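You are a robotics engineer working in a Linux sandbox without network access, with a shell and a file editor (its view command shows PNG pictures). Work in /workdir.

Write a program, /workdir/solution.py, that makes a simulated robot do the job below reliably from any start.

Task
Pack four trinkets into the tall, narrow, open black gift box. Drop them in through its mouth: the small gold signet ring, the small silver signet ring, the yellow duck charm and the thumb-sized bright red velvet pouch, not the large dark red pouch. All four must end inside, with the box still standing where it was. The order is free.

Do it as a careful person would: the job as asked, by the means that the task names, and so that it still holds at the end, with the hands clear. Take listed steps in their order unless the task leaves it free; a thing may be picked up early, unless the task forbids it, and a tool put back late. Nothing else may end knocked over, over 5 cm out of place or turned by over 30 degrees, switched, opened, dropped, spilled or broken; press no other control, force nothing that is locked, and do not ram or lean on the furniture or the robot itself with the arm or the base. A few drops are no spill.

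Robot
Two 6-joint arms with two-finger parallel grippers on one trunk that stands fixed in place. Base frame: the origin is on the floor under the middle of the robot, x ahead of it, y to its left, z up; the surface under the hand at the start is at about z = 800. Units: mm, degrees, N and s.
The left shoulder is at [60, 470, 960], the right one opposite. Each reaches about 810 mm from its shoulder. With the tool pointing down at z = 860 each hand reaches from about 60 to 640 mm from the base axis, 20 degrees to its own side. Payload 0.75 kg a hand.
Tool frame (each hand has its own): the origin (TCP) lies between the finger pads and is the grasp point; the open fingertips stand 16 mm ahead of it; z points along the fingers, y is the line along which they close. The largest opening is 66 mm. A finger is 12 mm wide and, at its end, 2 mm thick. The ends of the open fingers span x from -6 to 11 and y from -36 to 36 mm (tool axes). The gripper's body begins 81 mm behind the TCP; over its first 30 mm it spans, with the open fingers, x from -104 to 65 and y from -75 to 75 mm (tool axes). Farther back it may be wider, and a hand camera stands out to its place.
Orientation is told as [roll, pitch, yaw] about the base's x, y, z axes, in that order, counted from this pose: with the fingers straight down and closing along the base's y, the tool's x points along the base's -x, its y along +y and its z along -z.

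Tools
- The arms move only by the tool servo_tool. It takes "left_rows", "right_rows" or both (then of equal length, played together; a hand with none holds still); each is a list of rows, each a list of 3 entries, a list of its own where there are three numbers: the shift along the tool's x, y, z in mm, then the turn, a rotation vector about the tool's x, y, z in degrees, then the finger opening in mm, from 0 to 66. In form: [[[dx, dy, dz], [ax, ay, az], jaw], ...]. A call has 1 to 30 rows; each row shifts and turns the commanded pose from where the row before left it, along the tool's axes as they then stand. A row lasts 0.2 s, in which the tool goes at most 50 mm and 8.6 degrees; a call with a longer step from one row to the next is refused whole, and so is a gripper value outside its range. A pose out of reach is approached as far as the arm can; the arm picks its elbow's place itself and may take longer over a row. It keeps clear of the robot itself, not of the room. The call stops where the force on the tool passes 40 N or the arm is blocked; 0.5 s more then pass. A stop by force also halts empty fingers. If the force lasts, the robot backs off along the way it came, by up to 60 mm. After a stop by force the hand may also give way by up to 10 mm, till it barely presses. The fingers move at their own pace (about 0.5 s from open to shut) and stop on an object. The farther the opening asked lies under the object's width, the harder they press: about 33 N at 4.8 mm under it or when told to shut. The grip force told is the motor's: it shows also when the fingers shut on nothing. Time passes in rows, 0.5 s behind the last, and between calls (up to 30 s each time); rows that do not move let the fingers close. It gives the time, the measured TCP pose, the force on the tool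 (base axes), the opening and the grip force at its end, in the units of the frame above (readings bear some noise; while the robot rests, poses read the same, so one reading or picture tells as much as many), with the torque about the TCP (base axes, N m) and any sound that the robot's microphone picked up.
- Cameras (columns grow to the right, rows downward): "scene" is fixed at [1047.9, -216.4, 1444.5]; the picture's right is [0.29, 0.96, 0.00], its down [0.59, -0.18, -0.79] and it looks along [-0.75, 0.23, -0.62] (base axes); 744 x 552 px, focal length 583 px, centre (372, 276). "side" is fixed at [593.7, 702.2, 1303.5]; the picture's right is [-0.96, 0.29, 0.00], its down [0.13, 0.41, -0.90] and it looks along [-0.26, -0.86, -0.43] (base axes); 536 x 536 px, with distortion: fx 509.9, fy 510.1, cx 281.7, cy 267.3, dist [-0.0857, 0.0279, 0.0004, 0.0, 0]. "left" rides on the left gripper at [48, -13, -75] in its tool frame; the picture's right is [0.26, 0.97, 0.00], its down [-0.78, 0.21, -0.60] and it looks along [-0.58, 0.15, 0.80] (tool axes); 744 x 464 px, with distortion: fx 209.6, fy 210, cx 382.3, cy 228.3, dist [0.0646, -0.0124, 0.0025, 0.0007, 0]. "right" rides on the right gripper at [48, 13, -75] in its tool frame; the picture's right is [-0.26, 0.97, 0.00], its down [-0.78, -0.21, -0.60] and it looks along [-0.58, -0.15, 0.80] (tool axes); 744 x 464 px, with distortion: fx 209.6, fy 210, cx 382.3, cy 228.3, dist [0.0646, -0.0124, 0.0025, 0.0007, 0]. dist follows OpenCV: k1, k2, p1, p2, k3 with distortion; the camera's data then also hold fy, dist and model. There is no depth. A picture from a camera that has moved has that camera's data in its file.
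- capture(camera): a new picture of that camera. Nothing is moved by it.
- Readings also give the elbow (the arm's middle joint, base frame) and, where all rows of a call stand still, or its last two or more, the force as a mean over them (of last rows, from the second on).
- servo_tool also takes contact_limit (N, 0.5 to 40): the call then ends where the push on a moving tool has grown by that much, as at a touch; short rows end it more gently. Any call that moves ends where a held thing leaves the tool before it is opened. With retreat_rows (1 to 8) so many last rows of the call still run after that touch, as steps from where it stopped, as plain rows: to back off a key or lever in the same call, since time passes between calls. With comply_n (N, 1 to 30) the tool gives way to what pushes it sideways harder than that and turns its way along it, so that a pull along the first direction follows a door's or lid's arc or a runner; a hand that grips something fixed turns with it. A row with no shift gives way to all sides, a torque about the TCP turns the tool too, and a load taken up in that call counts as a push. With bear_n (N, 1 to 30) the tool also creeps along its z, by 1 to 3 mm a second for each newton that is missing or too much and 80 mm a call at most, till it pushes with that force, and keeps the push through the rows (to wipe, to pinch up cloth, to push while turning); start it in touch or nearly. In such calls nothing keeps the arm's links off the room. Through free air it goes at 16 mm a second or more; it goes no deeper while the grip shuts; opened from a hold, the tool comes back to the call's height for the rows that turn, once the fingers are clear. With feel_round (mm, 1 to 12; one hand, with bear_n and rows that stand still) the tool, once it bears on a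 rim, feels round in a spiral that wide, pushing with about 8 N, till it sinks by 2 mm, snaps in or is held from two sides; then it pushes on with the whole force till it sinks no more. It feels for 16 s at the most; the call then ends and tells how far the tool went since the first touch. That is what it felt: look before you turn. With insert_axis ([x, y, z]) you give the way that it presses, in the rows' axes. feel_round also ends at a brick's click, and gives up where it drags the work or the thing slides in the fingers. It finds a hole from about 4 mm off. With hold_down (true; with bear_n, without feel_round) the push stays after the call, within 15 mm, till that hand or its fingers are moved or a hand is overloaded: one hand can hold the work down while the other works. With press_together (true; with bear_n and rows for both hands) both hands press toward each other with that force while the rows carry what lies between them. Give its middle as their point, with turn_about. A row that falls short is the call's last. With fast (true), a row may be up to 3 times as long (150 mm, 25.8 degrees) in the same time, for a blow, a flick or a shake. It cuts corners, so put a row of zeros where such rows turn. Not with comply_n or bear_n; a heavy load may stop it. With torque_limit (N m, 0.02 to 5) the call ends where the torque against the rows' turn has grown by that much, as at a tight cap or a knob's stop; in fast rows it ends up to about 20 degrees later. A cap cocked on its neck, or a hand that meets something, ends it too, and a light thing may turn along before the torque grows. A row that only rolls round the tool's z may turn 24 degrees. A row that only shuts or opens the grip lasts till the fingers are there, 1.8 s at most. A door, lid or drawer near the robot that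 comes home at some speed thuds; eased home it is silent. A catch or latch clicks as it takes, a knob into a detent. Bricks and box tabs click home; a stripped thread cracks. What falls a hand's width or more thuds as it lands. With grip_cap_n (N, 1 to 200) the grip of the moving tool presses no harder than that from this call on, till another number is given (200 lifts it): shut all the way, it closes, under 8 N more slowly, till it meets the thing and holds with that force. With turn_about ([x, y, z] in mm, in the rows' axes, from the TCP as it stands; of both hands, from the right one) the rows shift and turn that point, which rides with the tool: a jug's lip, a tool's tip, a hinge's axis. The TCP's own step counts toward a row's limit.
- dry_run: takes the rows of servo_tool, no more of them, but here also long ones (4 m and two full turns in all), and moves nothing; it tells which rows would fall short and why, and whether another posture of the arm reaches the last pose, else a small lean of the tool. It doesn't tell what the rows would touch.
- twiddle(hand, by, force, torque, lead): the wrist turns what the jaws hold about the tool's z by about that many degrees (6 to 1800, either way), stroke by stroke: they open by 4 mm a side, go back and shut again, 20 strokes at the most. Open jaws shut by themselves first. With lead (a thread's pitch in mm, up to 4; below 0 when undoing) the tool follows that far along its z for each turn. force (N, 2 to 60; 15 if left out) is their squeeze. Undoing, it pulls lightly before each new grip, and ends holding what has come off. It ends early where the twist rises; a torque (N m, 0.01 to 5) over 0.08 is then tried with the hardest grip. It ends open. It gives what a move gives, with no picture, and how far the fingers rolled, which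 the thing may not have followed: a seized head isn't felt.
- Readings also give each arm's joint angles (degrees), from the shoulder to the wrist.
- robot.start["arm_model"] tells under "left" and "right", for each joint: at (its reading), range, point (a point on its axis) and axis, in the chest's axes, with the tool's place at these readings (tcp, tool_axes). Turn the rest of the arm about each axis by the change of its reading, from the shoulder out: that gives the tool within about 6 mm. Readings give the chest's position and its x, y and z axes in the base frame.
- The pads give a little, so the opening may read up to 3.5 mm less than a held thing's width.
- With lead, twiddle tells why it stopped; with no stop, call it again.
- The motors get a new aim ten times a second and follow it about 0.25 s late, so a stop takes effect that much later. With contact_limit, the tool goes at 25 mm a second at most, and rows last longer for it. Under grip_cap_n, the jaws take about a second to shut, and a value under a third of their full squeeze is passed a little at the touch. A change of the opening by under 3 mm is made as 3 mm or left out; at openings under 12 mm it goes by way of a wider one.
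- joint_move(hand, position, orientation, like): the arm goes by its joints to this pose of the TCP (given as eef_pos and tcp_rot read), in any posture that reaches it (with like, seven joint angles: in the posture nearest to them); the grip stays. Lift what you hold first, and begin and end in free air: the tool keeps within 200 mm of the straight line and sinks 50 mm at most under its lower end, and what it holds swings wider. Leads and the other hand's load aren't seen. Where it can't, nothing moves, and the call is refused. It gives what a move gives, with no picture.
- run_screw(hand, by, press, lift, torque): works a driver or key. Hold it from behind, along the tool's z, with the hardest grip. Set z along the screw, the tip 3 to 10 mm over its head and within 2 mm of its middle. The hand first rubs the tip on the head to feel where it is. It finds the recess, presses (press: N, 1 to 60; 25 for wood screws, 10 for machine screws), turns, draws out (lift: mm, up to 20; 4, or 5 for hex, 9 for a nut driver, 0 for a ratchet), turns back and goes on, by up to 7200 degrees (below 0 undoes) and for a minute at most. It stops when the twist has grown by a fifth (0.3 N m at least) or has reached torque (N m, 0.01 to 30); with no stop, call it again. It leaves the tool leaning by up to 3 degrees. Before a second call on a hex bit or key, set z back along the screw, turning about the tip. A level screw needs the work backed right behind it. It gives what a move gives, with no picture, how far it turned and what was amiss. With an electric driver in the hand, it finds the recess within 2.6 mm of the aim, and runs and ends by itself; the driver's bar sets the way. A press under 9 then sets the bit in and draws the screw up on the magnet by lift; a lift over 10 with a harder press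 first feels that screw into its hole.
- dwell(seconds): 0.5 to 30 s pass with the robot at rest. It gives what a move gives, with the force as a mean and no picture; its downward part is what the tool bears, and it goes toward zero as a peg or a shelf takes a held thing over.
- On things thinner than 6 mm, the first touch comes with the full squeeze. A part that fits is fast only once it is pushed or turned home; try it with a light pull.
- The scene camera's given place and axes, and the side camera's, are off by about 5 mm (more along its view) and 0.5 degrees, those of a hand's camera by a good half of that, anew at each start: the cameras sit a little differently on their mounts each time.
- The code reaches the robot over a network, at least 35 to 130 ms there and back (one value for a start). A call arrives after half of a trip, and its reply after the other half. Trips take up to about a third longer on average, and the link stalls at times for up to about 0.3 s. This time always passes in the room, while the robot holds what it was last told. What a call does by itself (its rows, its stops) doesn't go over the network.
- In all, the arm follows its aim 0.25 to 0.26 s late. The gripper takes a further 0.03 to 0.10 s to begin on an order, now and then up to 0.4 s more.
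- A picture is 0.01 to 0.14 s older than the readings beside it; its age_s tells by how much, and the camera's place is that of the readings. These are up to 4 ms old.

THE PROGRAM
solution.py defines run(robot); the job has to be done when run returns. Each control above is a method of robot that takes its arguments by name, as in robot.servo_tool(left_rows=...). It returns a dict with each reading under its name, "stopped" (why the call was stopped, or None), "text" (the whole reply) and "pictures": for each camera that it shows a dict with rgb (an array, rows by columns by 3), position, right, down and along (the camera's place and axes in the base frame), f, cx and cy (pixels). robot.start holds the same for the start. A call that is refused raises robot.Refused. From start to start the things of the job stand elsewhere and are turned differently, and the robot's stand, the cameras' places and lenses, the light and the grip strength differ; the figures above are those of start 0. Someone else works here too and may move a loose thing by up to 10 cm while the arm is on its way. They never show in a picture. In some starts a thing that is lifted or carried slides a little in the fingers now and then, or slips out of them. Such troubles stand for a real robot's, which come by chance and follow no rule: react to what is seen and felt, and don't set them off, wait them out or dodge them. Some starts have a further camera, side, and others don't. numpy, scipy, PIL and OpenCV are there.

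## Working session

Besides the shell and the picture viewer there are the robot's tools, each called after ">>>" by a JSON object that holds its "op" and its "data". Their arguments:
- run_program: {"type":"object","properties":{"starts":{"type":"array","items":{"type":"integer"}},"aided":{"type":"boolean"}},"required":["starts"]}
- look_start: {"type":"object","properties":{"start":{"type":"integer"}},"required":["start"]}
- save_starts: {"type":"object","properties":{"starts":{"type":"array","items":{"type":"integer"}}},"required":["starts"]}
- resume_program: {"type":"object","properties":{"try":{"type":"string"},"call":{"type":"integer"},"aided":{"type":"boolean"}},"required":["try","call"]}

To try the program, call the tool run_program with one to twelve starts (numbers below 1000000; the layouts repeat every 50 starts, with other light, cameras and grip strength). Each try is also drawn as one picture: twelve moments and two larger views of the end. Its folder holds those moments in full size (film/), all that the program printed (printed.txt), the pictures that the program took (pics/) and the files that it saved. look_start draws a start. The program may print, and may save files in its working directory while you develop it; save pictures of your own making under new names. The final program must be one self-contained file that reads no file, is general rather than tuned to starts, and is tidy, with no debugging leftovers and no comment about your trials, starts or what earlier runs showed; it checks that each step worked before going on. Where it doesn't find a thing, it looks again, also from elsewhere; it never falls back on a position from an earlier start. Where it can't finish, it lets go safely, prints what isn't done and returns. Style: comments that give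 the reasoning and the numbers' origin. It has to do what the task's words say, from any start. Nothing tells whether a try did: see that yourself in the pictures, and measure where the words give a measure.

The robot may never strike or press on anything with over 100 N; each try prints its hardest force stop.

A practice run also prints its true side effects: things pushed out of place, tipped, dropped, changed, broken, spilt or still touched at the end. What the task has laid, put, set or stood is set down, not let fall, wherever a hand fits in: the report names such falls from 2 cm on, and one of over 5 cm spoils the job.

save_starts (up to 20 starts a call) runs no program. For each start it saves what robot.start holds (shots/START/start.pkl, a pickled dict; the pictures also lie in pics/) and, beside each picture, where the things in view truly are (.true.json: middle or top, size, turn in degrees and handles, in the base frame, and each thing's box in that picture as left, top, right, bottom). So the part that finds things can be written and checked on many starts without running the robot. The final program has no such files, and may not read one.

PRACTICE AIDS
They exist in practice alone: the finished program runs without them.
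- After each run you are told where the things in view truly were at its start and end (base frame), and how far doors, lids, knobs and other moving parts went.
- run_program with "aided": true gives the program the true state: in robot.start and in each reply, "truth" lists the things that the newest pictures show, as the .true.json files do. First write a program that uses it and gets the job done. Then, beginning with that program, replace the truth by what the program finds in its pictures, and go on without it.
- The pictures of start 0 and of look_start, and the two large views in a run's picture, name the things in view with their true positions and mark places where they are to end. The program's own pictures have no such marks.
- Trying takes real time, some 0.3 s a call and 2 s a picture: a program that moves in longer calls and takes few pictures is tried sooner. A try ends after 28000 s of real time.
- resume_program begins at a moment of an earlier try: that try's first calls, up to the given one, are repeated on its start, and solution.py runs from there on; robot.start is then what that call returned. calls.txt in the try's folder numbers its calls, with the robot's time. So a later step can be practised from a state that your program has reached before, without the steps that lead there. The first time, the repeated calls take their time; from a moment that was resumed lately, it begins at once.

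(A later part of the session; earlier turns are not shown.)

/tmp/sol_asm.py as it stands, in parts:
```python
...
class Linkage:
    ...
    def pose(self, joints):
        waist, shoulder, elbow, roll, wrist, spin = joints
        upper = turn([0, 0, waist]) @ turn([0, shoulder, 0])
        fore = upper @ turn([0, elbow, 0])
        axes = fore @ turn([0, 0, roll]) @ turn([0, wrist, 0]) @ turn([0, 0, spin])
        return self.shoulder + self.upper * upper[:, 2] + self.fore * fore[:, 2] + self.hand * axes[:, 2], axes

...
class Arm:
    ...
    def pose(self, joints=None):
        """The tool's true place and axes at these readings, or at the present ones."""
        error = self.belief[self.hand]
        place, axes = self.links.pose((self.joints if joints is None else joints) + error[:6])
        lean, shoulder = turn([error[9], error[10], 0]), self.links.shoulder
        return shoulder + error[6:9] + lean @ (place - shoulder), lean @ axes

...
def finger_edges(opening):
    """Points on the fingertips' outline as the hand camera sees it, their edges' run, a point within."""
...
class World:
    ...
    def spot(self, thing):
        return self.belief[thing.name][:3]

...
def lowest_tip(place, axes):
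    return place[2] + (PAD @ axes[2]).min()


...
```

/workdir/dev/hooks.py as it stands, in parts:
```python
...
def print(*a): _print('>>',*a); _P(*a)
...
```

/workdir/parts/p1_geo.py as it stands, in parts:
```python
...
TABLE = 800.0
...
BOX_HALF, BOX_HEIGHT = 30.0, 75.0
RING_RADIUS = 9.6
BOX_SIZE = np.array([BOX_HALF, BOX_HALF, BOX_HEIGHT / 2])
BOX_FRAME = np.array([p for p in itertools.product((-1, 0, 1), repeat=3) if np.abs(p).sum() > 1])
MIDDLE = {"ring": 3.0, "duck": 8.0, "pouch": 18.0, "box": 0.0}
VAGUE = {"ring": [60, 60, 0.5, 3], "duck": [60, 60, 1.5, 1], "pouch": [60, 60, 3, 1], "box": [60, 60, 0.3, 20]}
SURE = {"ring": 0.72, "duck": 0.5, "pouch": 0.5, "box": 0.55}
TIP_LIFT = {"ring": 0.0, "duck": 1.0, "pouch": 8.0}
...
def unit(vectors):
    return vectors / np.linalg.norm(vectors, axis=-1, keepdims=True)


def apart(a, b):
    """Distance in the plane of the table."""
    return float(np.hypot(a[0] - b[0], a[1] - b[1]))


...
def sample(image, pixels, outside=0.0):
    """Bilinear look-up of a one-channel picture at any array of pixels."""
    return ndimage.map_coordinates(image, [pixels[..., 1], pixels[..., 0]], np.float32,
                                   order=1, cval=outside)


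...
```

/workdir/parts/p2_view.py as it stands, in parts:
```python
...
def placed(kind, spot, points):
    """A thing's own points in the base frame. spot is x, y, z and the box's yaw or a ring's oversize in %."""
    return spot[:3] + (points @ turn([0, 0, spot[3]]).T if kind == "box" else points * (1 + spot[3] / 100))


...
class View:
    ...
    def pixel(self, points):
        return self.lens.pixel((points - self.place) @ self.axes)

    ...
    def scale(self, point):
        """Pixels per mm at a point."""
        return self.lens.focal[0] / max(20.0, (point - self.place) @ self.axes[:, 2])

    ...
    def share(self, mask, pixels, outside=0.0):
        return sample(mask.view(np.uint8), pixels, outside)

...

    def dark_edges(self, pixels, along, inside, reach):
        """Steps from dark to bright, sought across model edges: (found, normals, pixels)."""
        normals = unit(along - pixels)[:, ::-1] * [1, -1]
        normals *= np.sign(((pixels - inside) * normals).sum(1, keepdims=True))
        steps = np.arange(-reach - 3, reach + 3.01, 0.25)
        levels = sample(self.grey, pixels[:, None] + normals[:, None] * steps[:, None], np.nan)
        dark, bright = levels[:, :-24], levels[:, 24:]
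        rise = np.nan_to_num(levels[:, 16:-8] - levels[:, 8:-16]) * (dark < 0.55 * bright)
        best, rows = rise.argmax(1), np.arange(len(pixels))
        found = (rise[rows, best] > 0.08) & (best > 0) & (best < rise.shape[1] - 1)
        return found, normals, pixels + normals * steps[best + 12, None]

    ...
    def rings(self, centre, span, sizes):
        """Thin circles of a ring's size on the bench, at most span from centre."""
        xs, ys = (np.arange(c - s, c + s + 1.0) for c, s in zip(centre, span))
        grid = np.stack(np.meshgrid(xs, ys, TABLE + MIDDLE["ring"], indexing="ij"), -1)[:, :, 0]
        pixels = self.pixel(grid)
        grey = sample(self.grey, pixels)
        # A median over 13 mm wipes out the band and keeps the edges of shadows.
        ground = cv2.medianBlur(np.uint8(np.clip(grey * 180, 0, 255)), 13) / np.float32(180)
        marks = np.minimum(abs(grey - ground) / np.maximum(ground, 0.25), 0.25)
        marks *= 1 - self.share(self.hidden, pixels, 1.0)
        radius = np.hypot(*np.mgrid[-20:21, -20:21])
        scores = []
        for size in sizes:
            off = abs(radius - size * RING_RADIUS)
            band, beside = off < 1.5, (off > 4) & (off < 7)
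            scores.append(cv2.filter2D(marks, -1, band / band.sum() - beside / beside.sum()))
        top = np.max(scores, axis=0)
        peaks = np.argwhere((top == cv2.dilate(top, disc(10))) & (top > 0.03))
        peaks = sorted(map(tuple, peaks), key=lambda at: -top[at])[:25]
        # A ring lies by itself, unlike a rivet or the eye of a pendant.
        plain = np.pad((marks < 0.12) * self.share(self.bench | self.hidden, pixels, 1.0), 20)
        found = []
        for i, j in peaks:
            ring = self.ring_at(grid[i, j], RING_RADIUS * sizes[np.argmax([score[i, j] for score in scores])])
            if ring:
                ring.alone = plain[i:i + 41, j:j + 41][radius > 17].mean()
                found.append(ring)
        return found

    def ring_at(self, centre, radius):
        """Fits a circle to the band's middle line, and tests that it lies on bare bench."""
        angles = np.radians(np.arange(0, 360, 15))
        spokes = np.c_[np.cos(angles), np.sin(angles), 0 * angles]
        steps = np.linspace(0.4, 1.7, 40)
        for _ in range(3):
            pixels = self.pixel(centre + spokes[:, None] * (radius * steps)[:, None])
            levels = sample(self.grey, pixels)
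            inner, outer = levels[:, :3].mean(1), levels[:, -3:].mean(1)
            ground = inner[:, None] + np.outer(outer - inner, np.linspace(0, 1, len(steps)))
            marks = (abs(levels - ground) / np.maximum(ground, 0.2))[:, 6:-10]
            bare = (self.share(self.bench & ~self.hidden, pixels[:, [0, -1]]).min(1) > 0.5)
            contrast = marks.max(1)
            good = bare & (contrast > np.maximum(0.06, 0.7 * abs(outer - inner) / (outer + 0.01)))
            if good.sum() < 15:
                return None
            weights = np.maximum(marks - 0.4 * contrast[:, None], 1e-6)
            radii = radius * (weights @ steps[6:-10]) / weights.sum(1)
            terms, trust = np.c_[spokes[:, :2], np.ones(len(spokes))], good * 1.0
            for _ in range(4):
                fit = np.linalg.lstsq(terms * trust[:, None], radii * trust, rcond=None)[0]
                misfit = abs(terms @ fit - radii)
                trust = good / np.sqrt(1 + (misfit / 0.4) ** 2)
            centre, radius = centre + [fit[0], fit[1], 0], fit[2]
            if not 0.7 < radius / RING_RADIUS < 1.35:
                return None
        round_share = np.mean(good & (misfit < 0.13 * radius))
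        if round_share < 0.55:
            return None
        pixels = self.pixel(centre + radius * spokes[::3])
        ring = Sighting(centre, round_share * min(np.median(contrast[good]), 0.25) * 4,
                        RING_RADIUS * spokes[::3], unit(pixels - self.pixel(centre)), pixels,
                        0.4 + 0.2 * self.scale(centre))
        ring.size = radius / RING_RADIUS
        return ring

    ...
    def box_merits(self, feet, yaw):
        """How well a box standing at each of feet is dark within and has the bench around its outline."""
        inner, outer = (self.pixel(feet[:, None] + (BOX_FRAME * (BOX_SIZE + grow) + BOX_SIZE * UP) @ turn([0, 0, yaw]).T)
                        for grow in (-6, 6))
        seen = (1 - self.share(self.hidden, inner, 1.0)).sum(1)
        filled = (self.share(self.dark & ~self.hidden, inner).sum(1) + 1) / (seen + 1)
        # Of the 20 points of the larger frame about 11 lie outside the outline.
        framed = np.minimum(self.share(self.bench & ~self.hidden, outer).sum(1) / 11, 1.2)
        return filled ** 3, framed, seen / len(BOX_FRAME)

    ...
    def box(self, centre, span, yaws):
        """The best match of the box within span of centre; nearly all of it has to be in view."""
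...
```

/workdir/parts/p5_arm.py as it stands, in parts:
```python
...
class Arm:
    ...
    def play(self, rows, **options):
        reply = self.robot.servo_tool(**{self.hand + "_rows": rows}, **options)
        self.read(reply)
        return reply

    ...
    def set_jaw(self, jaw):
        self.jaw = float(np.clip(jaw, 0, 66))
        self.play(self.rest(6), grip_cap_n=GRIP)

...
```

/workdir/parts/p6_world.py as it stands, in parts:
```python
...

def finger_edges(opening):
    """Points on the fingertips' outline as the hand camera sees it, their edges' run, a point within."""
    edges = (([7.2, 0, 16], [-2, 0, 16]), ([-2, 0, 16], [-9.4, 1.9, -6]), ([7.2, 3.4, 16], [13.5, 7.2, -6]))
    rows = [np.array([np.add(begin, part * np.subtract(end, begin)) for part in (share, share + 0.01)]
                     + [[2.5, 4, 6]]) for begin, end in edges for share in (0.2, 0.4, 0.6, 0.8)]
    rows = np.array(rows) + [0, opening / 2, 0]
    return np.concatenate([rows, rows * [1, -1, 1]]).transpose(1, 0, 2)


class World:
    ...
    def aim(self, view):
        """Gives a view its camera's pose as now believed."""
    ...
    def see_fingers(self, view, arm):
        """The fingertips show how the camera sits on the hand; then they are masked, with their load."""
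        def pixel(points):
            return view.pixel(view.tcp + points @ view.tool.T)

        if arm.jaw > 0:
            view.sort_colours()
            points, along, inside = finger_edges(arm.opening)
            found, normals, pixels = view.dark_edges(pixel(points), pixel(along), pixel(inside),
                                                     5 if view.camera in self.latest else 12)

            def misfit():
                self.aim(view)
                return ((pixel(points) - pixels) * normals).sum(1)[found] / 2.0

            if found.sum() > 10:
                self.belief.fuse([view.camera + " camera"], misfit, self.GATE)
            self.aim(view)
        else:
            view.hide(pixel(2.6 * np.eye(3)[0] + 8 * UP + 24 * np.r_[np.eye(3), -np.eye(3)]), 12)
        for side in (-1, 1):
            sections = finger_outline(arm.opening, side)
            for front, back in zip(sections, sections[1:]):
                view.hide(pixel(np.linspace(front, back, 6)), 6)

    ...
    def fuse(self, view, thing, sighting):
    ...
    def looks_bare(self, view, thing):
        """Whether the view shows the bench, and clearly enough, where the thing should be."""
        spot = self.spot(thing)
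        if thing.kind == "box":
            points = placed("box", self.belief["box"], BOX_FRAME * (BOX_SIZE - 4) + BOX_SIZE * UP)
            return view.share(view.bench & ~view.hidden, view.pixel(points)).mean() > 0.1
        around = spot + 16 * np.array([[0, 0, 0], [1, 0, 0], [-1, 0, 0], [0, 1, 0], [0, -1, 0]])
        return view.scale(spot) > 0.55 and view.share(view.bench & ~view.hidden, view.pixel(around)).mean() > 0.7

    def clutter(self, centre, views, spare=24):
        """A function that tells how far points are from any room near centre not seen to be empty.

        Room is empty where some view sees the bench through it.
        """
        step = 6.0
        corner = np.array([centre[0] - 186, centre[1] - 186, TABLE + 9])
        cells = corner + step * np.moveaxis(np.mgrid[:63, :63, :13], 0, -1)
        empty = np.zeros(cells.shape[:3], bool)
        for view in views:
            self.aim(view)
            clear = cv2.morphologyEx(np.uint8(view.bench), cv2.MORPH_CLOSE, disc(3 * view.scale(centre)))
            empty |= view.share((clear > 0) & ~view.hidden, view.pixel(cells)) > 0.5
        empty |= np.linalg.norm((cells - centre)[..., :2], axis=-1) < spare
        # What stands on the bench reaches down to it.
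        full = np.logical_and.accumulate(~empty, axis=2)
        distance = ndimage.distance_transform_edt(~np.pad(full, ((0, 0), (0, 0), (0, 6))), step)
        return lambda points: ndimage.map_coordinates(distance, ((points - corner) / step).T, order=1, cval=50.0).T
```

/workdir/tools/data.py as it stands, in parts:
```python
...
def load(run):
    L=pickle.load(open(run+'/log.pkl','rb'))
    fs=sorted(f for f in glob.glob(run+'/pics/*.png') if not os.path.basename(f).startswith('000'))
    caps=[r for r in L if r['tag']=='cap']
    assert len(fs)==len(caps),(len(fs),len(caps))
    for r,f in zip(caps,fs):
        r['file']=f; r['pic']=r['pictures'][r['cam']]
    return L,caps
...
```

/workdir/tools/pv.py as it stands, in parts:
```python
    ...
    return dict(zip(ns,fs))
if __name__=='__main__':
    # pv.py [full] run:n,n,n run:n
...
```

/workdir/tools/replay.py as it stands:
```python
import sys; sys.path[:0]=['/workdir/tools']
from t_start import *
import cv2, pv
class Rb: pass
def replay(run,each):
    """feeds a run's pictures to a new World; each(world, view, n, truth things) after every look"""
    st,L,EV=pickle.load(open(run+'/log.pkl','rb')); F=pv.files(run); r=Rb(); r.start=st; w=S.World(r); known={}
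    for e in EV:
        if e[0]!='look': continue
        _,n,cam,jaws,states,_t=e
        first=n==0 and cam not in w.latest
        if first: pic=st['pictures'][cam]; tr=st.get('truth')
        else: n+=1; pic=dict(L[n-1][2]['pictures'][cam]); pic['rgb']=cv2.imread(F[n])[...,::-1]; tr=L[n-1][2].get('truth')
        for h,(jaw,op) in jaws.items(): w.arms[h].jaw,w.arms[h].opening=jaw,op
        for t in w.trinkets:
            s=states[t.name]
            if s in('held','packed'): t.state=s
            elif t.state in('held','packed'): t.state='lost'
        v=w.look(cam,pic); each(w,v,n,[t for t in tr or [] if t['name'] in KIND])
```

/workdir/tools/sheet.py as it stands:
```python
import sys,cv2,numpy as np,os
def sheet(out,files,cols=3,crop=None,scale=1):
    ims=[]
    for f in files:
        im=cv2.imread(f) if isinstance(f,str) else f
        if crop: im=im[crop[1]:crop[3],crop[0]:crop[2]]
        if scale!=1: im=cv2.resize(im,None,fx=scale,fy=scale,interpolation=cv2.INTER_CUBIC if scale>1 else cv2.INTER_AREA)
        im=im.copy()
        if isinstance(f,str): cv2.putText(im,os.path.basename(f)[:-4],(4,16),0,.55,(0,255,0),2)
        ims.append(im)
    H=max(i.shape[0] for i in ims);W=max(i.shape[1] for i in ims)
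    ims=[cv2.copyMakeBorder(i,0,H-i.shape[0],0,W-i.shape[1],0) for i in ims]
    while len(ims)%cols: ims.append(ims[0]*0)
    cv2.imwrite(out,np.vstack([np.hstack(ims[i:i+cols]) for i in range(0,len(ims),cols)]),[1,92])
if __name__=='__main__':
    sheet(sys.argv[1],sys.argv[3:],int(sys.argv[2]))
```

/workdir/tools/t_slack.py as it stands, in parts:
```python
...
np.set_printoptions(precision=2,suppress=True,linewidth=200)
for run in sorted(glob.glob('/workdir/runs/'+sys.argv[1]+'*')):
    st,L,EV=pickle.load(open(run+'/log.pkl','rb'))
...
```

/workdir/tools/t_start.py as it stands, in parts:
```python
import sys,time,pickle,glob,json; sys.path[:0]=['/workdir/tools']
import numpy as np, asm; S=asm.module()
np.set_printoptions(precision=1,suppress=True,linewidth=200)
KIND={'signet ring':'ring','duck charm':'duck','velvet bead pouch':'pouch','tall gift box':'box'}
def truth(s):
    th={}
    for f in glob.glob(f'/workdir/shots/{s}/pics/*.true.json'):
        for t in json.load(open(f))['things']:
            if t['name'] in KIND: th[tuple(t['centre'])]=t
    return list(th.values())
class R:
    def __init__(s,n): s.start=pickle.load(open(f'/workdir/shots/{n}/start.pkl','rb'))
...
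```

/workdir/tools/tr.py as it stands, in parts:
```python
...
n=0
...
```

```bash
cd /workdir && python3 tools/tr.py runs/008_start1 0 22 | cut -c1-150; python3 tools/tr.py runs/008_start1 22 35 all | cut -c1-170; cat > tools/t_tip.py <<'EOF'
import sys; sys.path[:0]=['/workdir/tools']
from replay import *
def tips(run,verbose=False):
    st,L,EV=pickle.load(open(run+'/log.pkl','rb')); out=[]; last={}
    def each(w,v,n,T):
        if v.camera not in S.HANDS: return
        a=w.arms[v.camera]
        if verbose and n<35: print(n,v.camera,w.belief[v.camera],w.belief[v.camera+' camera'],[t.name[:4] for t in [w.box]+w.trinkets if t.seen_in is v])
        if n<len(L) and L[n][0]=='servo_tool' and 'grip_cap_n' in L[n][1] and list(L[n][1].values())[0][0][2]==0:
            k=min([t for t in w.trinkets if t.state=='lying'],key=lambda t:S.apart(w.spot(t),v.tcp),default=None)
            if k and k.kind=='ring': out.append(round(S.lowest_tip(v.tcp,v.tool)-800,1))
    replay(run,each); return out
if __name__=='__main__':
    for run in sorted(glob.glob('/workdir/runs/'+sys.argv[1]+'*')): print(run[-8:],np.array(tips(run,'v' in sys.argv)))
EOF
python3 - <<'EOF'
import sys; sys.path.insert(0,'/workdir/tools'); from ed import sub
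sub('parts/p1_geo.py',('RING_RADIUS = 9.6','RING_RADIUS = 9.4'),('"ring": 0.72,','"ring": 0.6,'))
sub('parts/p2_view.py',('''                ring.alone = plain[i:i + 41, j:j + 41][radius > 17].mean()
''','''                ring.alone = plain[i:i + 41, j:j + 41][radius > 17].mean()
                ring.merit *= ring.alone ** 2 * np.exp(-((ring.size - 1) / 0.3) ** 2)
'''))
EOF
python3 tools/t_tip.py 008_start1 v | head -60; python3 tools/t_tip.py 008
```

```text
 look 0 scene box[430.5 -64.7]e4.9 first[379. 13.3]e6.0 second[ 734.3 -243.4]e399.1 duck[548. 189.4]e7.7 pouch[533. -68.9]e4.1
 look 0 side box[428.6 -63.9]e3.9 first[376.8 13.8]e5.2 duck[546. 190.7]e6.4 pouch[531.7 -68.5]e3.5
 look 0 left box[432.2 -69.9]e10.4 first[381.5 6.9]e12.9 duck[549.5 184.2]e13.1
 look 0 right box[433.5 -69.2]e10.2 pouch[536.3 -73.7]e9.7
 go 3 right to [ 330. -330. 1080.] err [-1.4 -0.6 1.6] tip 264.2 q [ 24. -17. 109. 5. 61. -17.] op 65.9
 look 5 scene box[433.6 -69.7]e10.8 first[382.8 8.1]e12.3 second[ 739.4 -249. ]e405.5 duck[551.6 186.2]e11.8 pouch[536.8 -74.1]e10.3
 look 6 side box[433.2 -69.3]e10.2 first[382.2 8.5]e11.7 duck[551.5 186.6]e11.3 pouch[536.4 -73.9]e9.9
 look 7 left box[432.6 -65. ]e6.2 first[381.4 13.3]e7.3 duck[551.3 191.4]e7.1
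 look 8 right box[435.5 -64.4]e7.9 first[384.2 13.7]e8.9 pouch[538.7 -68.6]e7.6
 plan_grip left ring cost 0.0 yaw -50 lean 3 0.1s
 plan_drop left cost 1.3 yaw -50 lean 27
 plan_grip right ring cost 1.1 yaw -0 lean 19 0.1s
 plan_drop right cost 0.1 yaw 50 lean 7
 go 9 right to [357.9 13.7 967.5] err [ 0. 3.8 -5.2] tip 144.8 q [ 65. 53. 37. -19. 84. 62.] op 42.1
 look 10 right box[436.3 -62.2]e7.6 first[385. 16.3]e8.4 pouch[539.7 -66.3]e7.8
 plan_grip right ring cost 1.1 yaw -0 lean 19 0.1s
 go 14 right to [367.1 16.3 917.5] err [ 0.8 -2.2 -5.3] tip 94.7 q [ 63. 55. 42. -19. 78. 63.] op 42.1
 look 15 right box[436.9 -61.7]e8.1 first[385.6 17. ]e8.8 pouch[540.5 -65.4]e8.5
 go 18 right to [376.1 17. 867.5] err [ 0.7 -0.2 1.3] tip 51.3 q [ 62. 58. 45. -20. 71. 64.] op 42.1
 look 19 right first[385.7 17.1]e8.9 pouch[540.7 -65.1]e8.7
 go 22 right to [382.2 17.1 831.5] err [ 0.5 -0.6 -1.3] tip 12.7 q [ 62. 62. 46. -20. 68. 65.] op 42.1
 go 22 right to [382.2 17.1 831.5] err [ 0.5 -0.6 -1.3] tip 12.7 q [ 62. 62. 46. -20. 68. 65.] sag [ 0.1 -1.8 0. -0.1 -0.2 0.1] F [3. 6. 5.] op 42.1
 look 23 right first[385.8 17.5]e8.9
 go 24 right to [383.4 17. 824.7] err [-0.2 -0.4 2. ] tip 9.3 q [ 62. 63. 46. -20. 68. 65.] sag [ 0.1 -1.7 0.2 -0.2 -0.6 0.3] F [-1. -1. 4.] op 42.1
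 go 25 right to [384. 17.2 821.6] err [-0. 0.3 3.2] tip 7.4 q [ 62. 63. 46. -20. 67. 65.] sag [ 0.1 -1.4 0.2 -0.2 -0.8 0.3] F [-1. -2. 10.] op 41.8
 go 26 right to [384.3 17.5 819.5] err [-0.5 0.7 5.7] tip 7.7 q [ 62. 63. 46. -21. 67. 65.] sag [-0. -0.8 0.2 -0.1 -1.1 0.3] F [ -8. -10. 14.] op 42.8
 go 27 right to [383.8 17.5 822.7] err [0.1 0.8 2.4] tip 7.6 q [ 62. 63. 46. -21. 67. 65.] sag [-0.1 -0.5 0.1 0.1 -1. 0.1] F [ 0. 8. 19.] op 43.2
 go 28 right to [383.8 17.5 822.6] err [0.2 1. 2.6] tip 7.7 q [ 62. 63. 46. -21. 67. 66.] sag [-0.2 -0.3 0.3 0.3 -1.1 0.1] F [-14. -24. 16.] op 43.2
 go 29 right to [383.8 17.5 822.7] err [0.4 0.9 2.5] tip 7.7 q [ 62. 63. 45. -20. 67. 66.] sag [-0.2 -0.1 0.4 0.4 -1.2 0.1] F [-5. -2. 21.] op 43.2
 go 30 right to [383.8 17.5 822.7] err [0.4 0.7 2.6] tip 7.8 q [ 62. 63. 46. -20. 67. 65.] sag [-0.1 0.3 0.2 0.1 -0.9 0.3] F [-12. -15. 19.] op 43.2
 go 31 right to [383.8 17.5 822.8] err [0.4 0.2 2.6] tip 7.9 q [ 62. 63. 46. -20. 67. 65.] sag [-0.2 0.6 0.2 0.3 -0.7 0.3] F [-1. 4. 22.] op 42.5
 go 32 right to [383.7 17.5 822.8] err [ 0.4 -0.1 2.4] tip 7.7 q [ 62. 63. 46. -20. 67. 65.] sag [-0.2 1. 0.1 0.4 -0.5 0.1] F [-4. -3. 22.] op 42.1
 look 33 right first[385.9 17.7]e9.0
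 jaw 34 right 0.0 -> 19.8 14.6 at [383.7 16.7 824.9] t 53.0
 go 35 right to [359.6 16.6 967.5] err [ 0.1 -1.1 -31.5] tip 118.5 q [ 64. 57. 36. -19. 86. 62.] sag [-0.1 -1.7 -0.7 0.2 0.1 -0.2] F [ 0. -1. -8.] op 19.8
 plan_drop right cost 0.1 yaw 40 lean 7
0 left [-1.  -0.  -0.   1.6 -0.9 -2.2 -0.7 -0.3 -0.6  0.1 -0.1] [ 1.4 -0.3 -2.3 -0.1  0.1 -0.2] ['box', 'firs', 'seco', 'duck']
0 right [ 0.3 -0.5 -1.3  2.  -0.3  3.3  0.   1.7  1.5  0.1 -0.1] [ 1.9 -4.3  7.   0.1  0.   0.1] ['box', 'seco', 'pouc']
7 left [-1.5  0.2 -0.1  2.  -0.5 -2.9 -0.6 -2.1  0.3  0.1 -0.1] [ 1.4 -0.  -2.5 -0.   0.2 -0.2] ['box', 'firs', 'seco', 'duck']
8 right [-1.  -0.9 -0.   1.9 -1.7  2.6 -4.5  2.2  0.6  0.3 -0. ] [ 2.1 -4.3  6.4  0.1 -0.  -0. ] ['box', 'firs', 'seco', 'pouc']
10 right [ 0.  -0.6  0.   1.6 -2.1  3.5 -4.7  0.6  1.2  0.4  0.1] [ 2.2 -4.3  6.3  0.1 -0.1 -0. ] ['box', 'firs', 'seco', 'pouc']
15 right [ 0.  -0.5  0.2  1.5 -2.4  3.5 -5.   0.5  2.1  0.4  0.1] [ 2.1 -4.2  6.3  0.1 -0.   0. ] ['box', 'firs', 'seco', 'pouc']
19 right [-0.  -0.5  0.4  1.5 -2.4  3.5 -5.   0.5  2.8  0.3  0. ] [ 2.1 -4.1  6.2  0.2 -0.   0. ] ['firs', 'seco', 'pouc']
23 right [-0.  -0.6  0.6  1.5 -2.7  3.5 -5.   0.2  3.8  0.3 -0. ] [ 2.  -4.   6.2  0.2  0.   0. ] ['firs']
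33 right [ 0.  -0.6  0.8  1.5 -2.8  3.6 -5.   0.1  4.2  0.3  0. ] [ 2.  -4.   6.2  0.2  0.   0.1] ['firs']
8_start1 [6.3 4.6]
0 left [ 0.2 -0.1  0.5 -0.8  1.6 -1.4 -0.4  0.6  0.5 -0.   0. ] [ 0.7 -0.7  4.8  0.   0.1 -0.1] ['firs', 'seco', 'duck']
0 right [-0.1 -0.4 -0.4 -0.1  0.7  2.2 -0.4  0.1  1.   0.  -0.1] [ 0.   0.7 -0.5 -0.  -0.1  0.2] ['box', 'firs', 'seco', 'pouc']
_start10 []
0 left [ 0.3  0.1  0.1 -0.9 -0.1 -1.1  0.1  0.  -0.1  0.   0. ] [ 0.5 -0.5  3.6  0.   0.   0. ] ['seco', 'duck']
0 right [-0.  -0.4 -0.3  1.3 -0.8 -2.5 -0.2 -0.8 -0.3  0.1 -0. ] [ 2.1  2.   0.4 -0.1  0.1  0.1] ['box', 'firs', 'seco', 'pouc']
7 left [ 0.7 -0.1  0.  -1.3  0.3 -0.6 -0.   0.9  0.2 -0.1 -0. ] [ 0.5 -0.4  3.4 -0.  -0.  -0. ] ['firs', 'seco', 'duck']
8 right [-0.4 -0.5  0.   1.2 -1.  -3.  -0.9 -0.9 -0.5  0.1  0. ] [2.2 2.2 0.1 0.  0.1 0.1] ['box', 'firs', 'seco', 'pouc']
10 right [-0.2 -0.3 -0.1  1.3 -1.2 -3.  -1.1 -1.  -0.3  0.2  0.1] [ 2.2  2.3 -0.1  0.   0.1  0.1] ['box', 'firs', 'seco', 'duck']
15 right [-0.2 -0.3 -0.2  1.3 -1.2 -3.  -1.1 -1.  -0.2  0.2  0.2] [ 2.2  2.3 -0.2  0.   0.1  0.1] ['box', 'firs', 'seco', 'duck']
19 right [-0.2 -0.3  0.   1.3 -1.3 -3.  -1.  -1.1  1.   0.2  0.2] [ 2.1  2.4 -0.3  0.   0.2  0.1] ['box', 'firs', 'seco', 'duck']
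23 right [-0.1 -0.2  0.1  1.1 -1.4 -3.  -1.1 -1.1  1.4  0.2  0.2] [ 2.1  2.4 -0.4  0.   0.2  0.1] ['firs', 'seco', 'duck']
28 right [-0.1 -0.2  0.1  1.1 -1.5 -3.  -1.1 -1.1  1.5  0.2  0.2] [ 2.1  2.4 -0.4  0.   0.2  0.1] ['firs', 'seco', 'duck']
32 right [-0.2 -0.3  0.1  1.  -1.4 -2.8 -1.3 -1.   1.6  0.3  0.3] [ 2.   2.4 -0.4  0.   0.2  0.1] ['box', 'seco', 'pouc']
_start14 [2.  3.1]
0 left [ 1.7  1.6  0.6 -3.3 -1.3 -5.3  1.9 -0.8 -1.9  0.1  0.3] [ 2.1  1.8  3.4 -0.   0.   0.4] ['box', 'firs', 'duck']
0 right [ 0.4  0.7  0.1 -1.9 -0.6  2.  -0.1  1.4 -0.5 -0.2 -0. ] [ 0.2 -0.4  2.7 -0.  -0.1  0. ] ['firs', 'seco', 'pouc']
7 left [ 1.6  1.3 -0.7 -5.1 -0.7 -5.9  2.3  1.  -1.4  0.   0.1] [ 2.2  1.8  3.4 -0.3 -0.   0.2] ['box', 'duck']
8 right [-0.1 -0.1  1.4 -2.3  0.2  1.1 -0.9  2.1 -0.5  0.2 -0. ] [-0.2 -0.3  2.7 -0.   0.1  0.1] ['box', 'seco']
10 left [ 0.8 -0.5  0.5 -4.  -1.3 -6.  -0.4  1.7 -1.6 -0.1  0.1] [ 3.1  2.2  3.3 -0.2 -0.5 -0.1] ['box', 'firs']
15 left [ 1.3 -0.6  0.5 -4.4 -1.3 -5.5 -0.4  1.6 -1.4 -0.1  0.1] [ 3.2  2.3  3.3 -0.2 -0.5 -0.1] ['box', 'firs']
19 left [ 1.8 -0.4  0.2 -4.8 -0.7 -4.8 -0.2  1.1 -1.   0.   0.1] [ 3.   2.5  3.3 -0.1 -0.4 -0.1] ['box', 'firs']
23 left [ 1.8 -0.5  0.4 -4.8 -0.7 -4.7  0.1  0.7  0.6  0.1  0.1] [ 3.   2.6  3.3 -0.1 -0.4 -0.2] ['firs']
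28 left [ 1.9 -0.5  0.3 -4.9 -0.6 -4.6  0.   0.7  0.5  0.1  0.1] [ 3.   2.7  3.3 -0.1 -0.4 -0.2] ['box']
32 left [ 2.4 -0.3  0.6 -5.1 -1.  -3.7  0.3 -0.3  1.4 -0.1  0.1] [ 3.   2.6  3.2 -0.2 -0.4 -0.2] ['box', 'duck']
_start18 [ 0.5 -0. ]
8_start1 [6.3 4.6]
_start10 []
_start14 [2.  3.1]
_start18 [ 0.5 -0. ]
8_start2 [1.8 3.3 1.3]
_start34 [0.4 0.2]
```

```bash
cd /workdir && cat > tools/t_size.py <<'EOF'
import sys; sys.path[:0]=['/workdir/tools']
from replay import *
np.set_printoptions(precision=2)
for run in sys.argv[1:]:
    run='/workdir/runs/'+run; st,L,EV=pickle.load(open(run+'/log.pkl','rb')); print(run,[(h,st['pictures'][h]['f'],st['pictures'][h]['dist']) for h in S.HANDS]); ims=[]
    def each(w,v,n,T):
        if v.camera not in S.HANDS or n>35: return
        a=w.arms[v.camera]; pts,al,ins=S.finger_edges(a.opening); px=lambda P:v.pixel(v.tcp+P@v.tool.T)
        ok,nn,pp=v.dark_edges(px(pts),px(al),px(ins),5); r=((pp-px(pts))*nn).sum(1); r[~ok]=np.nan
        print(n,v.camera,'op',a.opening,'tip %.0f'%(S.lowest_tip(v.tcp,v.tool)-800),'fing',np.nanmean(r.reshape(6,4),1),[(round(float(t.sighting.size),3),round(float(w.belief[t.name][3]),1),round(float(w.belief[t.name][2]),1)) for t in w.trinkets[:2] if t.seen_in is v])
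        if n in(28,33):
            im=cv2.resize(np.uint8(v.rgb[100:280,280:480,::-1]-1),None,fx=4,fy=4,interpolation=cv2.INTER_CUBIC)
            t=min(w.trinkets[:2],key=lambda t:S.apart(w.spot(t),v.tcp)); an=np.linspace(0,6.3,25)
            for p in np.r_[px(pts),v.pixel(S.placed('ring',w.belief[t.name],9.4*np.c_[np.cos(an),np.sin(an),0*an]))]: cv2.circle(im,tuple(np.int32((p-[280,100]+.5)*4)),2,(0,255,0),-1)
            cv2.imwrite('/tmp/ov_%s.png'%run.split('start')[1],im)
    replay(run,each)
EOF
python3 tools/t_size.py 008_start1 008_start34 2>&1 | grep -v -i warn | grep -v nanmean; python3 tools/sheet.py view/a.jpg 2 /tmp/ov_1.png /tmp/ov_34.png
```

```text
/workdir/runs/008_start1 [('left', 209.6, array([ 0.06, -0.01,  0.  ,  0.  ,  0.  ])), ('right', 209.6, array([ 0.06, -0.01,  0.  ,  0.  ,  0.  ]))]
0 left op 65.9 tip 245 fing [-0.06  0.   -0.13  0.25  0.19  0.37] [(1.007, -1.7, 802.9), (1.014, -3.1, 803.4)]
0 right op 65.9 tip 258 fing [  nan   nan   nan -0.06 -0.44 -1.19] [(0.964, -3.5, 803.3)]
7 left op 65.9 tip 261 fing [ 0.81  0.19 -0.06 -0.    0.19  0.31] [(0.967, -1.8, 802.7), (0.973, -2.7, 803.2)]
8 right op 65.9 tip 263 fing [  nan   nan   nan -0.31 -0.62  0.25] [(0.977, -1.9, 802.6), (0.983, -3.0, 803.2)]
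10 right op 42.1 tip 142 fing [  nan   nan   nan   nan -2.38  4.  ] [(1.006, -1.4, 802.6), (0.895, -3.6, 803.1)]
15 right op 42.1 tip 93 fing [nan nan nan nan nan nan] [(0.998, -1.1, 802.6), (0.933, -4.2, 803.0)]
19 right op 42.1 tip 51 fing [ nan  nan  nan 2.33 4.75  nan] [(0.988, -1.1, 802.6), (0.942, -4.5, 803.0)]
23 right op 42.1 tip 13 fing [  nan   nan   nan -2.   -0.83   nan] [(0.955, -1.3, 802.6)]
33 right op 42.1 tip 6 fing [  nan   nan  4.   -2.06 -2.44   nan] [(0.962, -1.4, 802.5)]
/workdir/runs/008_start34 [('left', 209.6, array([ 0.06, -0.01,  0.  ,  0.  ,  0.  ])), ('right', 209.6, array([ 0.06, -0.01,  0.  ,  0.  ,  0.  ]))]
0 left op 66.0 tip 296 fing [-0.    0.   -0.   -0.19  0.19   nan] [(1.005, -1.0, 803.0), (1.017, -1.9, 803.1)]
0 right op 66.0 tip 243 fing [-0.13 -0.06  0.25 -0.12  0.06  0.06] [(0.992, -1.4, 803.0)]
7 left op 66.0 tip 259 fing [ 0.69 -0.06  0.   -0.5   0.   -0.13] [(0.978, -1.6, 803.0)]
8 right op 66.0 tip 256 fing [-0.06  0.12 -0.   -0.06  0.12  1.75] [(1.018, 0.5, 803.0)]
10 left op 42.0 tip 141 fing [-0.13 -0.19  0.06 -0.   -0.06  0.19] [(1.001, 0.5, 803.0)]
15 left op 42.0 tip 100 fing [-0.13 -0.19  0.    0.   -0.06  0.19] [(0.991, 0.3, 803.0)]
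19 left op 42.0 tip 50 fing [-0.12 -0.12 -0.    0.   -0.06  0.19] [(1.004, 0.3, 803.0)]
23 left op 42.0 tip 13 fing [-0.06 -0.19 -0.   -0.   -0.06  0.19] [(1.013, 0.4, 803.0)]
28 left op 42.2 tip 0 fing [-0.06 -0.5   0.12   nan  0.    0.19] [(1.016, 0.3, 803.0)]
32 left op 20.0 tip 140 fing [ 3.62 -0.19  0.    4.5  -0.12  0.37] [(0.999, -1.2, 802.9)]
```

View /workdir/view/a.jpg

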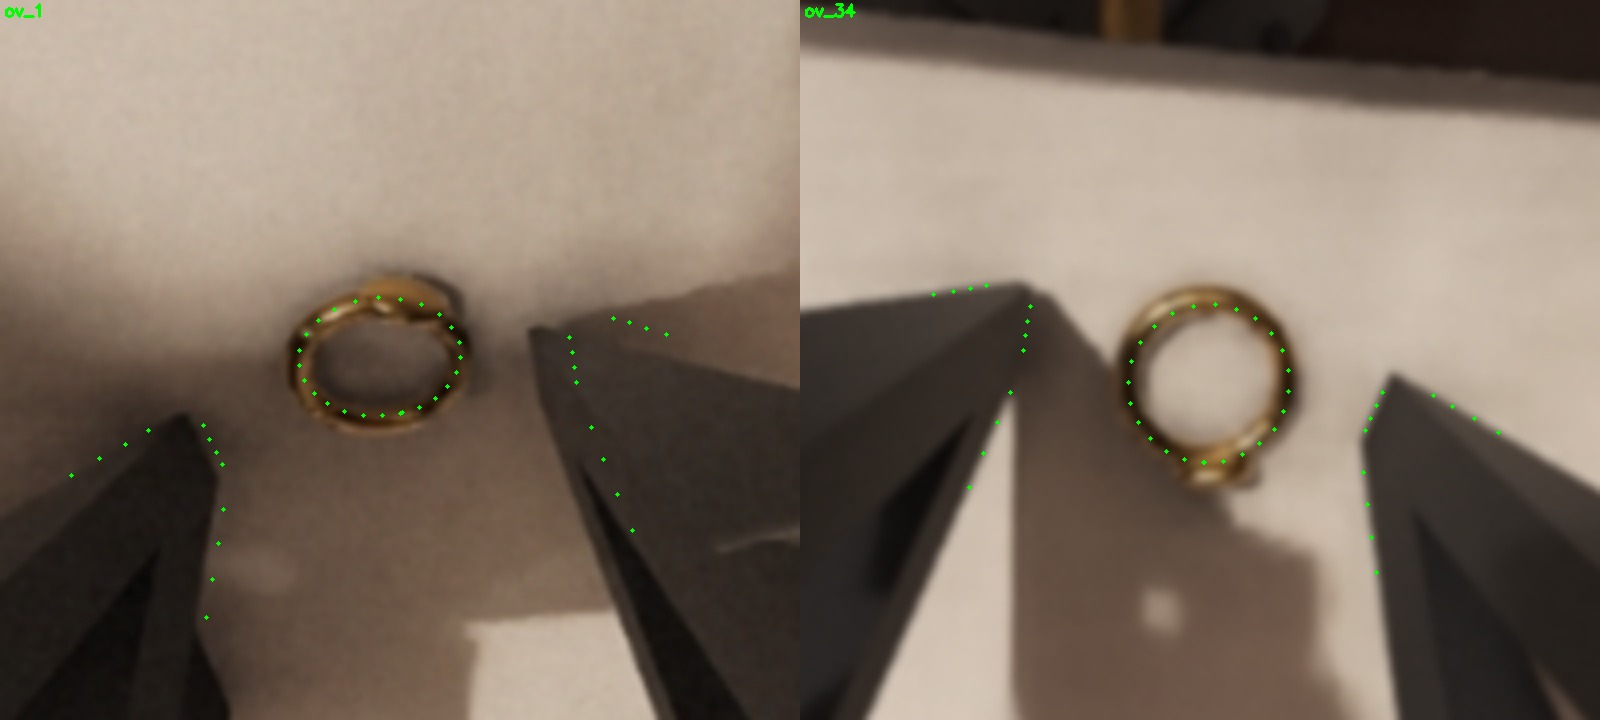

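```bash
cd /workdir && python3 - <<'EOF'
import sys; sys.path.insert(0,'/workdir/tools'); from ed import sub
sub('parts/p2_view.py',('''    def dark_edges(self, pixels, along, inside, reach):
        """Steps from dark to bright, sought across model edges: (found, normals, pixels)."""
        normals = unit(along - pixels)[:, ::-1] * [1, -1]
        normals *= np.sign(((pixels - inside) * normals).sum(1, keepdims=True))
''','''    def dark_edges(self, pixels, along, inside, reach, slide=0):
        """Steps from dark to bright, sought across model edges: (found, normals, pixels).

        With slide, the whole model is first shifted by up to so many pixels to where it fits best.
        """
        normals = unit(along - pixels)[:, ::-1] * [1, -1]
        normals *= np.sign(((pixels - inside) * normals).sum(1, keepdims=True))
        shifted = pixels + np.mgrid[-slide:slide + 1, -slide:slide + 1].reshape(2, -1).T[:, None]
        within, without = (sample(self.grey, shifted + side * normals, 1.0) for side in (-2, 2))
        pixels = shifted[np.clip(1 - within / without, 0, 0.6).sum(1).argmax()]
'''),('''    def ring_at(self, centre, radius):
        """Fits a circle to the band's middle line, and tests that it lies on bare bench."""
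        angles = np.radians(np.arange(0, 360, 15))
        spokes = np.c_[np.cos(angles), np.sin(angles), 0 * angles]
        steps = np.linspace(0.4, 1.7, 40)
        for _ in range(3):
            pixels = self.pixel(centre + spokes[:, None] * (radius * steps)[:, None])
            levels = sample(self.grey, pixels)
            inner, outer = levels[:, :3].mean(1), levels[:, -3:].mean(1)
            ground = inner[:, None] + np.outer(outer - inner, np.linspace(0, 1, len(steps)))
            marks = (abs(levels - ground) / np.maximum(ground, 0.2))[:, 6:-10]
            bare = (self.share(self.bench & ~self.hidden, pixels[:, [0, -1]]).min(1) > 0.5)
            contrast = marks.max(1)
            good = bare & (contrast > np.maximum(0.06, 0.7 * abs(outer - inner) / (outer + 0.01)))
            if good.sum() < 15:
                return None
            weights = np.maximum(marks - 0.4 * contrast[:, None], 1e-6)
            radii = radius * (weights @ steps[6:-10]) / weights.sum(1)
            terms, trust = np.c_[spokes[:, :2], np.ones(len(spokes))], good * 1.0
''','''    def band(self, centre, radius):
        """Along each spoke: whether both ends are bench, whether a band crosses it, where, how strongly."""
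        steps = np.linspace(0.4, 1.7, 40)
        pixels = self.pixel(centre + SPOKES[:, None] * (radius * steps)[:, None])
        levels = sample(self.grey, pixels)
        inner, outer = levels[:, :3].mean(1), levels[:, -3:].mean(1)
        ground = inner[:, None] + np.outer(outer - inner, np.linspace(0, 1, len(steps)))
        marks = (abs(levels - ground) / np.maximum(ground, 0.2))[:, 6:-10]
        bare = self.share(self.bench & ~self.hidden, pixels[:, [0, -1]]).min(1) > 0.5
        contrast = marks.max(1)
        # A shadow's edge leaves a mark too, but a weaker one than the step that it makes.
        crossed = bare & (contrast > np.maximum(0.06, 0.7 * abs(outer - inner) / (outer + 0.01)))
        weights = np.maximum(marks - 0.4 * contrast[:, None], 1e-6)
        return bare, crossed, radius * (weights @ steps[6:-10]) / weights.sum(1), contrast

    def ring_at(self, centre, radius):
        """Fits a circle to the band's middle line."""
        for _ in range(3):
            _, good, radii, contrast = self.band(centre, radius)
            if good.sum() < 15:
                return None
            terms, trust = np.c_[SPOKES[:, :2], np.ones(len(SPOKES))], good * 1.0
'''),('radius * spokes[::3])','radius * SPOKES[::3])'),('RING_RADIUS * spokes[::3]','RING_RADIUS * SPOKES[::3]'),
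('''        # Of the 20 points of the larger frame about 11 lie outside the outline.
        framed = np.minimum(self.share(self.bench & ~self.hidden, outer).sum(1) / 11, 1.2)''','''        # Of the 20 points of the larger frame about 11 lie outside the outline.
        framed = np.minimum(self.share(self.bench & ~self.hidden, outer).sum(1) / 11, 1.2)'''))
sub('parts/p1_geo.py',('MIDDLE = ','SPOKES = np.array([[np.cos(a), np.sin(a), 0] for a in np.radians(np.arange(0, 360, 15))])\nMIDDLE = '))
sub('parts/p6_world.py',('''    rows = np.array(rows) + [0, opening / 2, 0]
    return np.concatenate([rows, rows * [1, -1, 1]]).transpose(1, 0, 2)
''','''    return (np.array(rows) + [0, opening / 2, 0]).transpose(1, 0, 2) * [1, side, 1]
'''),('def finger_edges(opening):','def finger_edges(opening, side):'),
('''            points, along, inside = finger_edges(arm.opening)
            found, normals, pixels = view.dark_edges(pixel(points), pixel(along), pixel(inside),
                                                     5 if view.camera in self.latest else 12)

            def misfit():
                self.aim(view)
                return ((pixel(points) - pixels) * normals).sum(1)[found] / 2.0

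            if found.sum() > 10:
                self.belief.fuse([view.camera + " camera"], misfit, self.GATE)
            self.aim(view)
''','''            # The mount's error of up to 10 mm is 20 pixels at the fingertips.
            tips = np.array([finger_edges(arm.opening, side) for side in (-1, 1)])
            found, normals, pixels = map(np.array, zip(*(view.dark_edges(*pixel(tip), 3, 20) for tip in tips)))

            def misfit():
                self.aim(view)
                return ((pixel(tips[:, 0]) - pixels) * normals).sum(2)[found] / 1.5

            # Against a dark background an edge goes missing, and the rest would mislead.
            if found.reshape(6, 4).sum(1).min() >= 3:
                self.belief.fuse([view.camera + " camera"], misfit, self.GATE)
            self.aim(view)
'''),('''        around = spot + 16 * np.array([[0, 0, 0], [1, 0, 0], [-1, 0, 0], [0, 1, 0], [0, -1, 0]])
        return view.scale(spot) > 0.55 and view.share(view.bench & ~view.hidden, view.pixel(around)).mean() > 0.7
''','''        if view.scale(spot) < 0.55:
            return False
        if thing.kind == "ring":
            bare, crossed, _, _ = view.band(spot, RING_RADIUS)
            return bare.sum() > 15 and crossed.sum() < 7
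        return view.share(view.bench & ~view.hidden, view.pixel(spot + 4 * SPOKES)).mean() > 0.7
'''),('''    def clutter(''','''    def touched_bench(self, arm):
        self.belief.fuse([arm.hand], lambda: np.array([lowest_tip(*arm.pose()) - TABLE]), self.GATE)

    def clutter('''),('view.share(view.bench & ~view.hidden, view.pixel(points)).mean() > 0.1','view.share(view.bench & ~view.dark & ~view.hidden, view.pixel(points)).mean() > 0.1'))
sub('tools/t_size.py',("pts,al,ins=S.finger_edges(a.opening)","pts,al,ins=np.concatenate([S.finger_edges(a.opening,s) for s in(-1,1)],1)"))
EOF
python3 tools/t_size.py 008_start1 2>&1 | grep -v -i warn | grep -v nanmean;  python3 tools/t_tip.py 008
cat > tools/t_box.py <<'EOF'
import sys; sys.path[:0]=['/workdir/tools']
from replay import *
np.set_printoptions(precision=2); G=[];SH=[]
for run in sorted(glob.glob('/workdir/runs/'+sys.argv[1]+'*')):
    def each(w,v,n,T):
        b=w.belief['box']; P=v.pixel(S.placed('box',b,S.BOX_FRAME*(S.BOX_SIZE-6)+S.BOX_SIZE*S.UP)); ok=v.share(v.hidden,P,1.)<.5
        if v.camera in S.HANDS and ok.sum()>5:
            G.append(np.percentile(S.sample(v.grey,P[ok]),90))
            if w.box.seen_in is not v and S.apart(v.tcp,b)<30: print(run[-8:],n,np.ravel(v.box_merits(b[None,:3],b[3])),'grey %.2f'%G[-1],'bare',w.looks_bare(v,w.box))
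    replay(run,each)
print(np.percentile(G,[50,90,99,100]))
EOF
python3 tools/t_box.py 008
```

```text
/workdir/runs/008_start1 [('left', 209.6, array([ 0.06, -0.01,  0.  ,  0.  ,  0.  ])), ('right', 209.6, array([ 0.06, -0.01,  0.  ,  0.  ,  0.  ]))]
0 left op 65.9 tip 245 fing [-0.    0.13  0.19 -0.06  0.06 -0.12] [(1.008, -1.7, 802.9), (1.014, -3.1, 803.4)]
0 right op 65.9 tip 253 fing [  nan   nan -3.19 -1.88   nan  3.25] [(0.987, -3.0, 803.4)]
7 left op 65.9 tip 262 fing [-0.17  0.12  0.12  0.81  0.25 -0.12] [(0.97, -1.5, 802.7), (0.976, -2.3, 803.3)]
8 right op 65.9 tip 258 fing [ nan  nan 1.94  nan 2.38  nan] [(0.993, -1.4, 802.6), (0.994, -2.2, 803.3)]
10 right op 42.1 tip 134 fing [3.75  nan  nan  nan  nan  nan] [(1.002, -1.1, 802.6), (0.891, -3.0, 803.2)]
15 right op 42.1 tip 86 fing [nan nan nan nan nan nan] [(1.004, -0.8, 802.6), (0.936, -3.7, 803.1)]
19 right op 42.1 tip 42 fing [ nan 0.33  nan  nan  nan  nan] [(0.993, -0.9, 802.6), (0.955, -4.0, 803.1)]
23 right op 42.1 tip 4 fing [nan nan 1.5 nan nan nan] [(0.957, -1.0, 802.6)]
33 right op 42.1 tip -2 fing [ nan  nan 1.    nan  nan 2.62] [(0.962, -1.2, 802.6)]
8_start1 [-2.4  0. ]
_start10 []
_start14 [2.  3.2]
_start18 [ 1.9 -0.5]
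8_start2 [1.9 3.3 1.4]
_start34 [0.4 0.3]
8_start2 140 [1.   0.36 0.75] grey 0.22 bare False
8_start2 194 [1.   0.36 0.75] grey 0.22 bare False
8_start2 285 [1.   0.36 0.75] grey 0.21 bare False
[0.21 0.25 0.28 0.6 ]
```

```bash
cd /workdir && cat > tools/t_fing.py <<'EOF'
import sys; sys.path[:0]=['/workdir/tools']
from replay import *
np.set_printoptions(precision=1)
run='/workdir/runs/'+sys.argv[1]; ims=[]; ns=list(map(int,sys.argv[3].split(',')))
def each(w,v,n,T):
    if v.camera!=sys.argv[2] or n not in ns: return
    a=w.arms[v.camera]; px=lambda P:v.pixel(v.tcp+P@v.tool.T)
    im=cv2.resize(np.uint8(v.rgb[120:280,270:500,::-1]-1),None,fx=2.2,fy=2.2,interpolation=cv2.INTER_CUBIC)
    for s in(-1,1):
        tip=S.finger_edges(a.opening,s); ok,nn,pp=v.dark_edges(*px(tip),3,20); print(n,s,ok*1,((pp-px(tip[0]))*nn).sum(1))
        for p,q,o in zip(px(tip[0]),pp,ok):
            cv2.circle(im,tuple(np.int32((p-[270,120]+.5)*2.2)),2,(255,0,0),-1); cv2.circle(im,tuple(np.int32((q-[270,120]+.5)*2.2)),2,(0,255,0) if o else (0,0,255),-1)
    ims.append(im)
replay(run,each); from sheet import sheet; sheet('/workdir/view/a.jpg',ims,3)
EOF
python3 tools/t_fing.py 008_start1 right 0,8,10,15,19,23
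```

```text
0 -1 [1 1 1 1 1 1 1 1 1 1 1 1] [-11.3 -11.1 -11.3 -11.1  -7.   -7.5  -7.7  -7.9  -3.1  -3.4  -3.6  -3.9]
0 1 [1 1 1 0 0 0 0 0 1 1 1 1] [ 13.   12.3  12.5   8.8  12.3  12.3  12.3  12.3 -11.6 -12.1 -12.6 -12.9]
8 -1 [1 1 1 1 1 1 1 1 0 1 1 1] [-11.1 -10.8 -10.8 -11.6  -9.1  -9.5  -9.   -9.3  -0.1  -2.9  -3.7  -5.2]
8 1 [0 0 0 0 0 0 1 1 1 1 1 1] [-2.4 -2.4 -2.4 -2.4  0.1  3.4  2.1  2.1 -5.4 -5.4 -5.7 -5.7]
10 -1 [1 1 1 1 1 1 0 0 0 0 0 1] [11.8 10.3  8.8  7.3  1.6  2.5  0.5  0.5  3.8  3.8  3.8  5.8]
10 1 [1 1 1 1 1 1 1 1 1 1 1 1] [ 9.1  9.4  9.1  8.6  9.7  9.7  9.7  9.7 -6.9 -6.7 -6.4 -6.2]
15 -1 [0 1 1 1 1 1 1 1 0 0 0 0] [11.1 10.6 10.1  9.3  5.9  6.7  7.7  7.9 -0.3 -0.3 -0.3 -0.3]
15 1 [1 1 1 1 1 1 1 1 1 1 1 1] [ 9.2  9.   9.5  9.   9.8  9.6 10.1 10.3 -6.7 -6.7 -6.4 -6.1]
19 -1 [1 1 1 1 1 1 1 1 0 0 0 0] [ -7.6  -8.1  -9.3  -9.6   1.2   1.9   2.2   3.2 -17.  -17.  -17.  -17. ]
19 1 [1 1 1 1 1 1 1 1 1 1 1 1] [ 9.8  9.3  9.3  8.8  9.3  9.8  9.8 10.1 -7.1 -7.1 -6.5 -6. ]
23 -1 [1 1 1 1 1 1 1 1 0 0 0 0] [-11.8 -11.3 -11.3 -11.3  -9.4  -9.7  -9.7  -8.4  -1.3  -1.3  -1.3  -1.3]
23 1 [0 0 0 0 0 0 1 1 0 0 0 0] [  6.7   6.7   6.7   6.7   7.2   7.2  10.7  10.7 -10.4 -10.4 -10.4 -10.4]
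```

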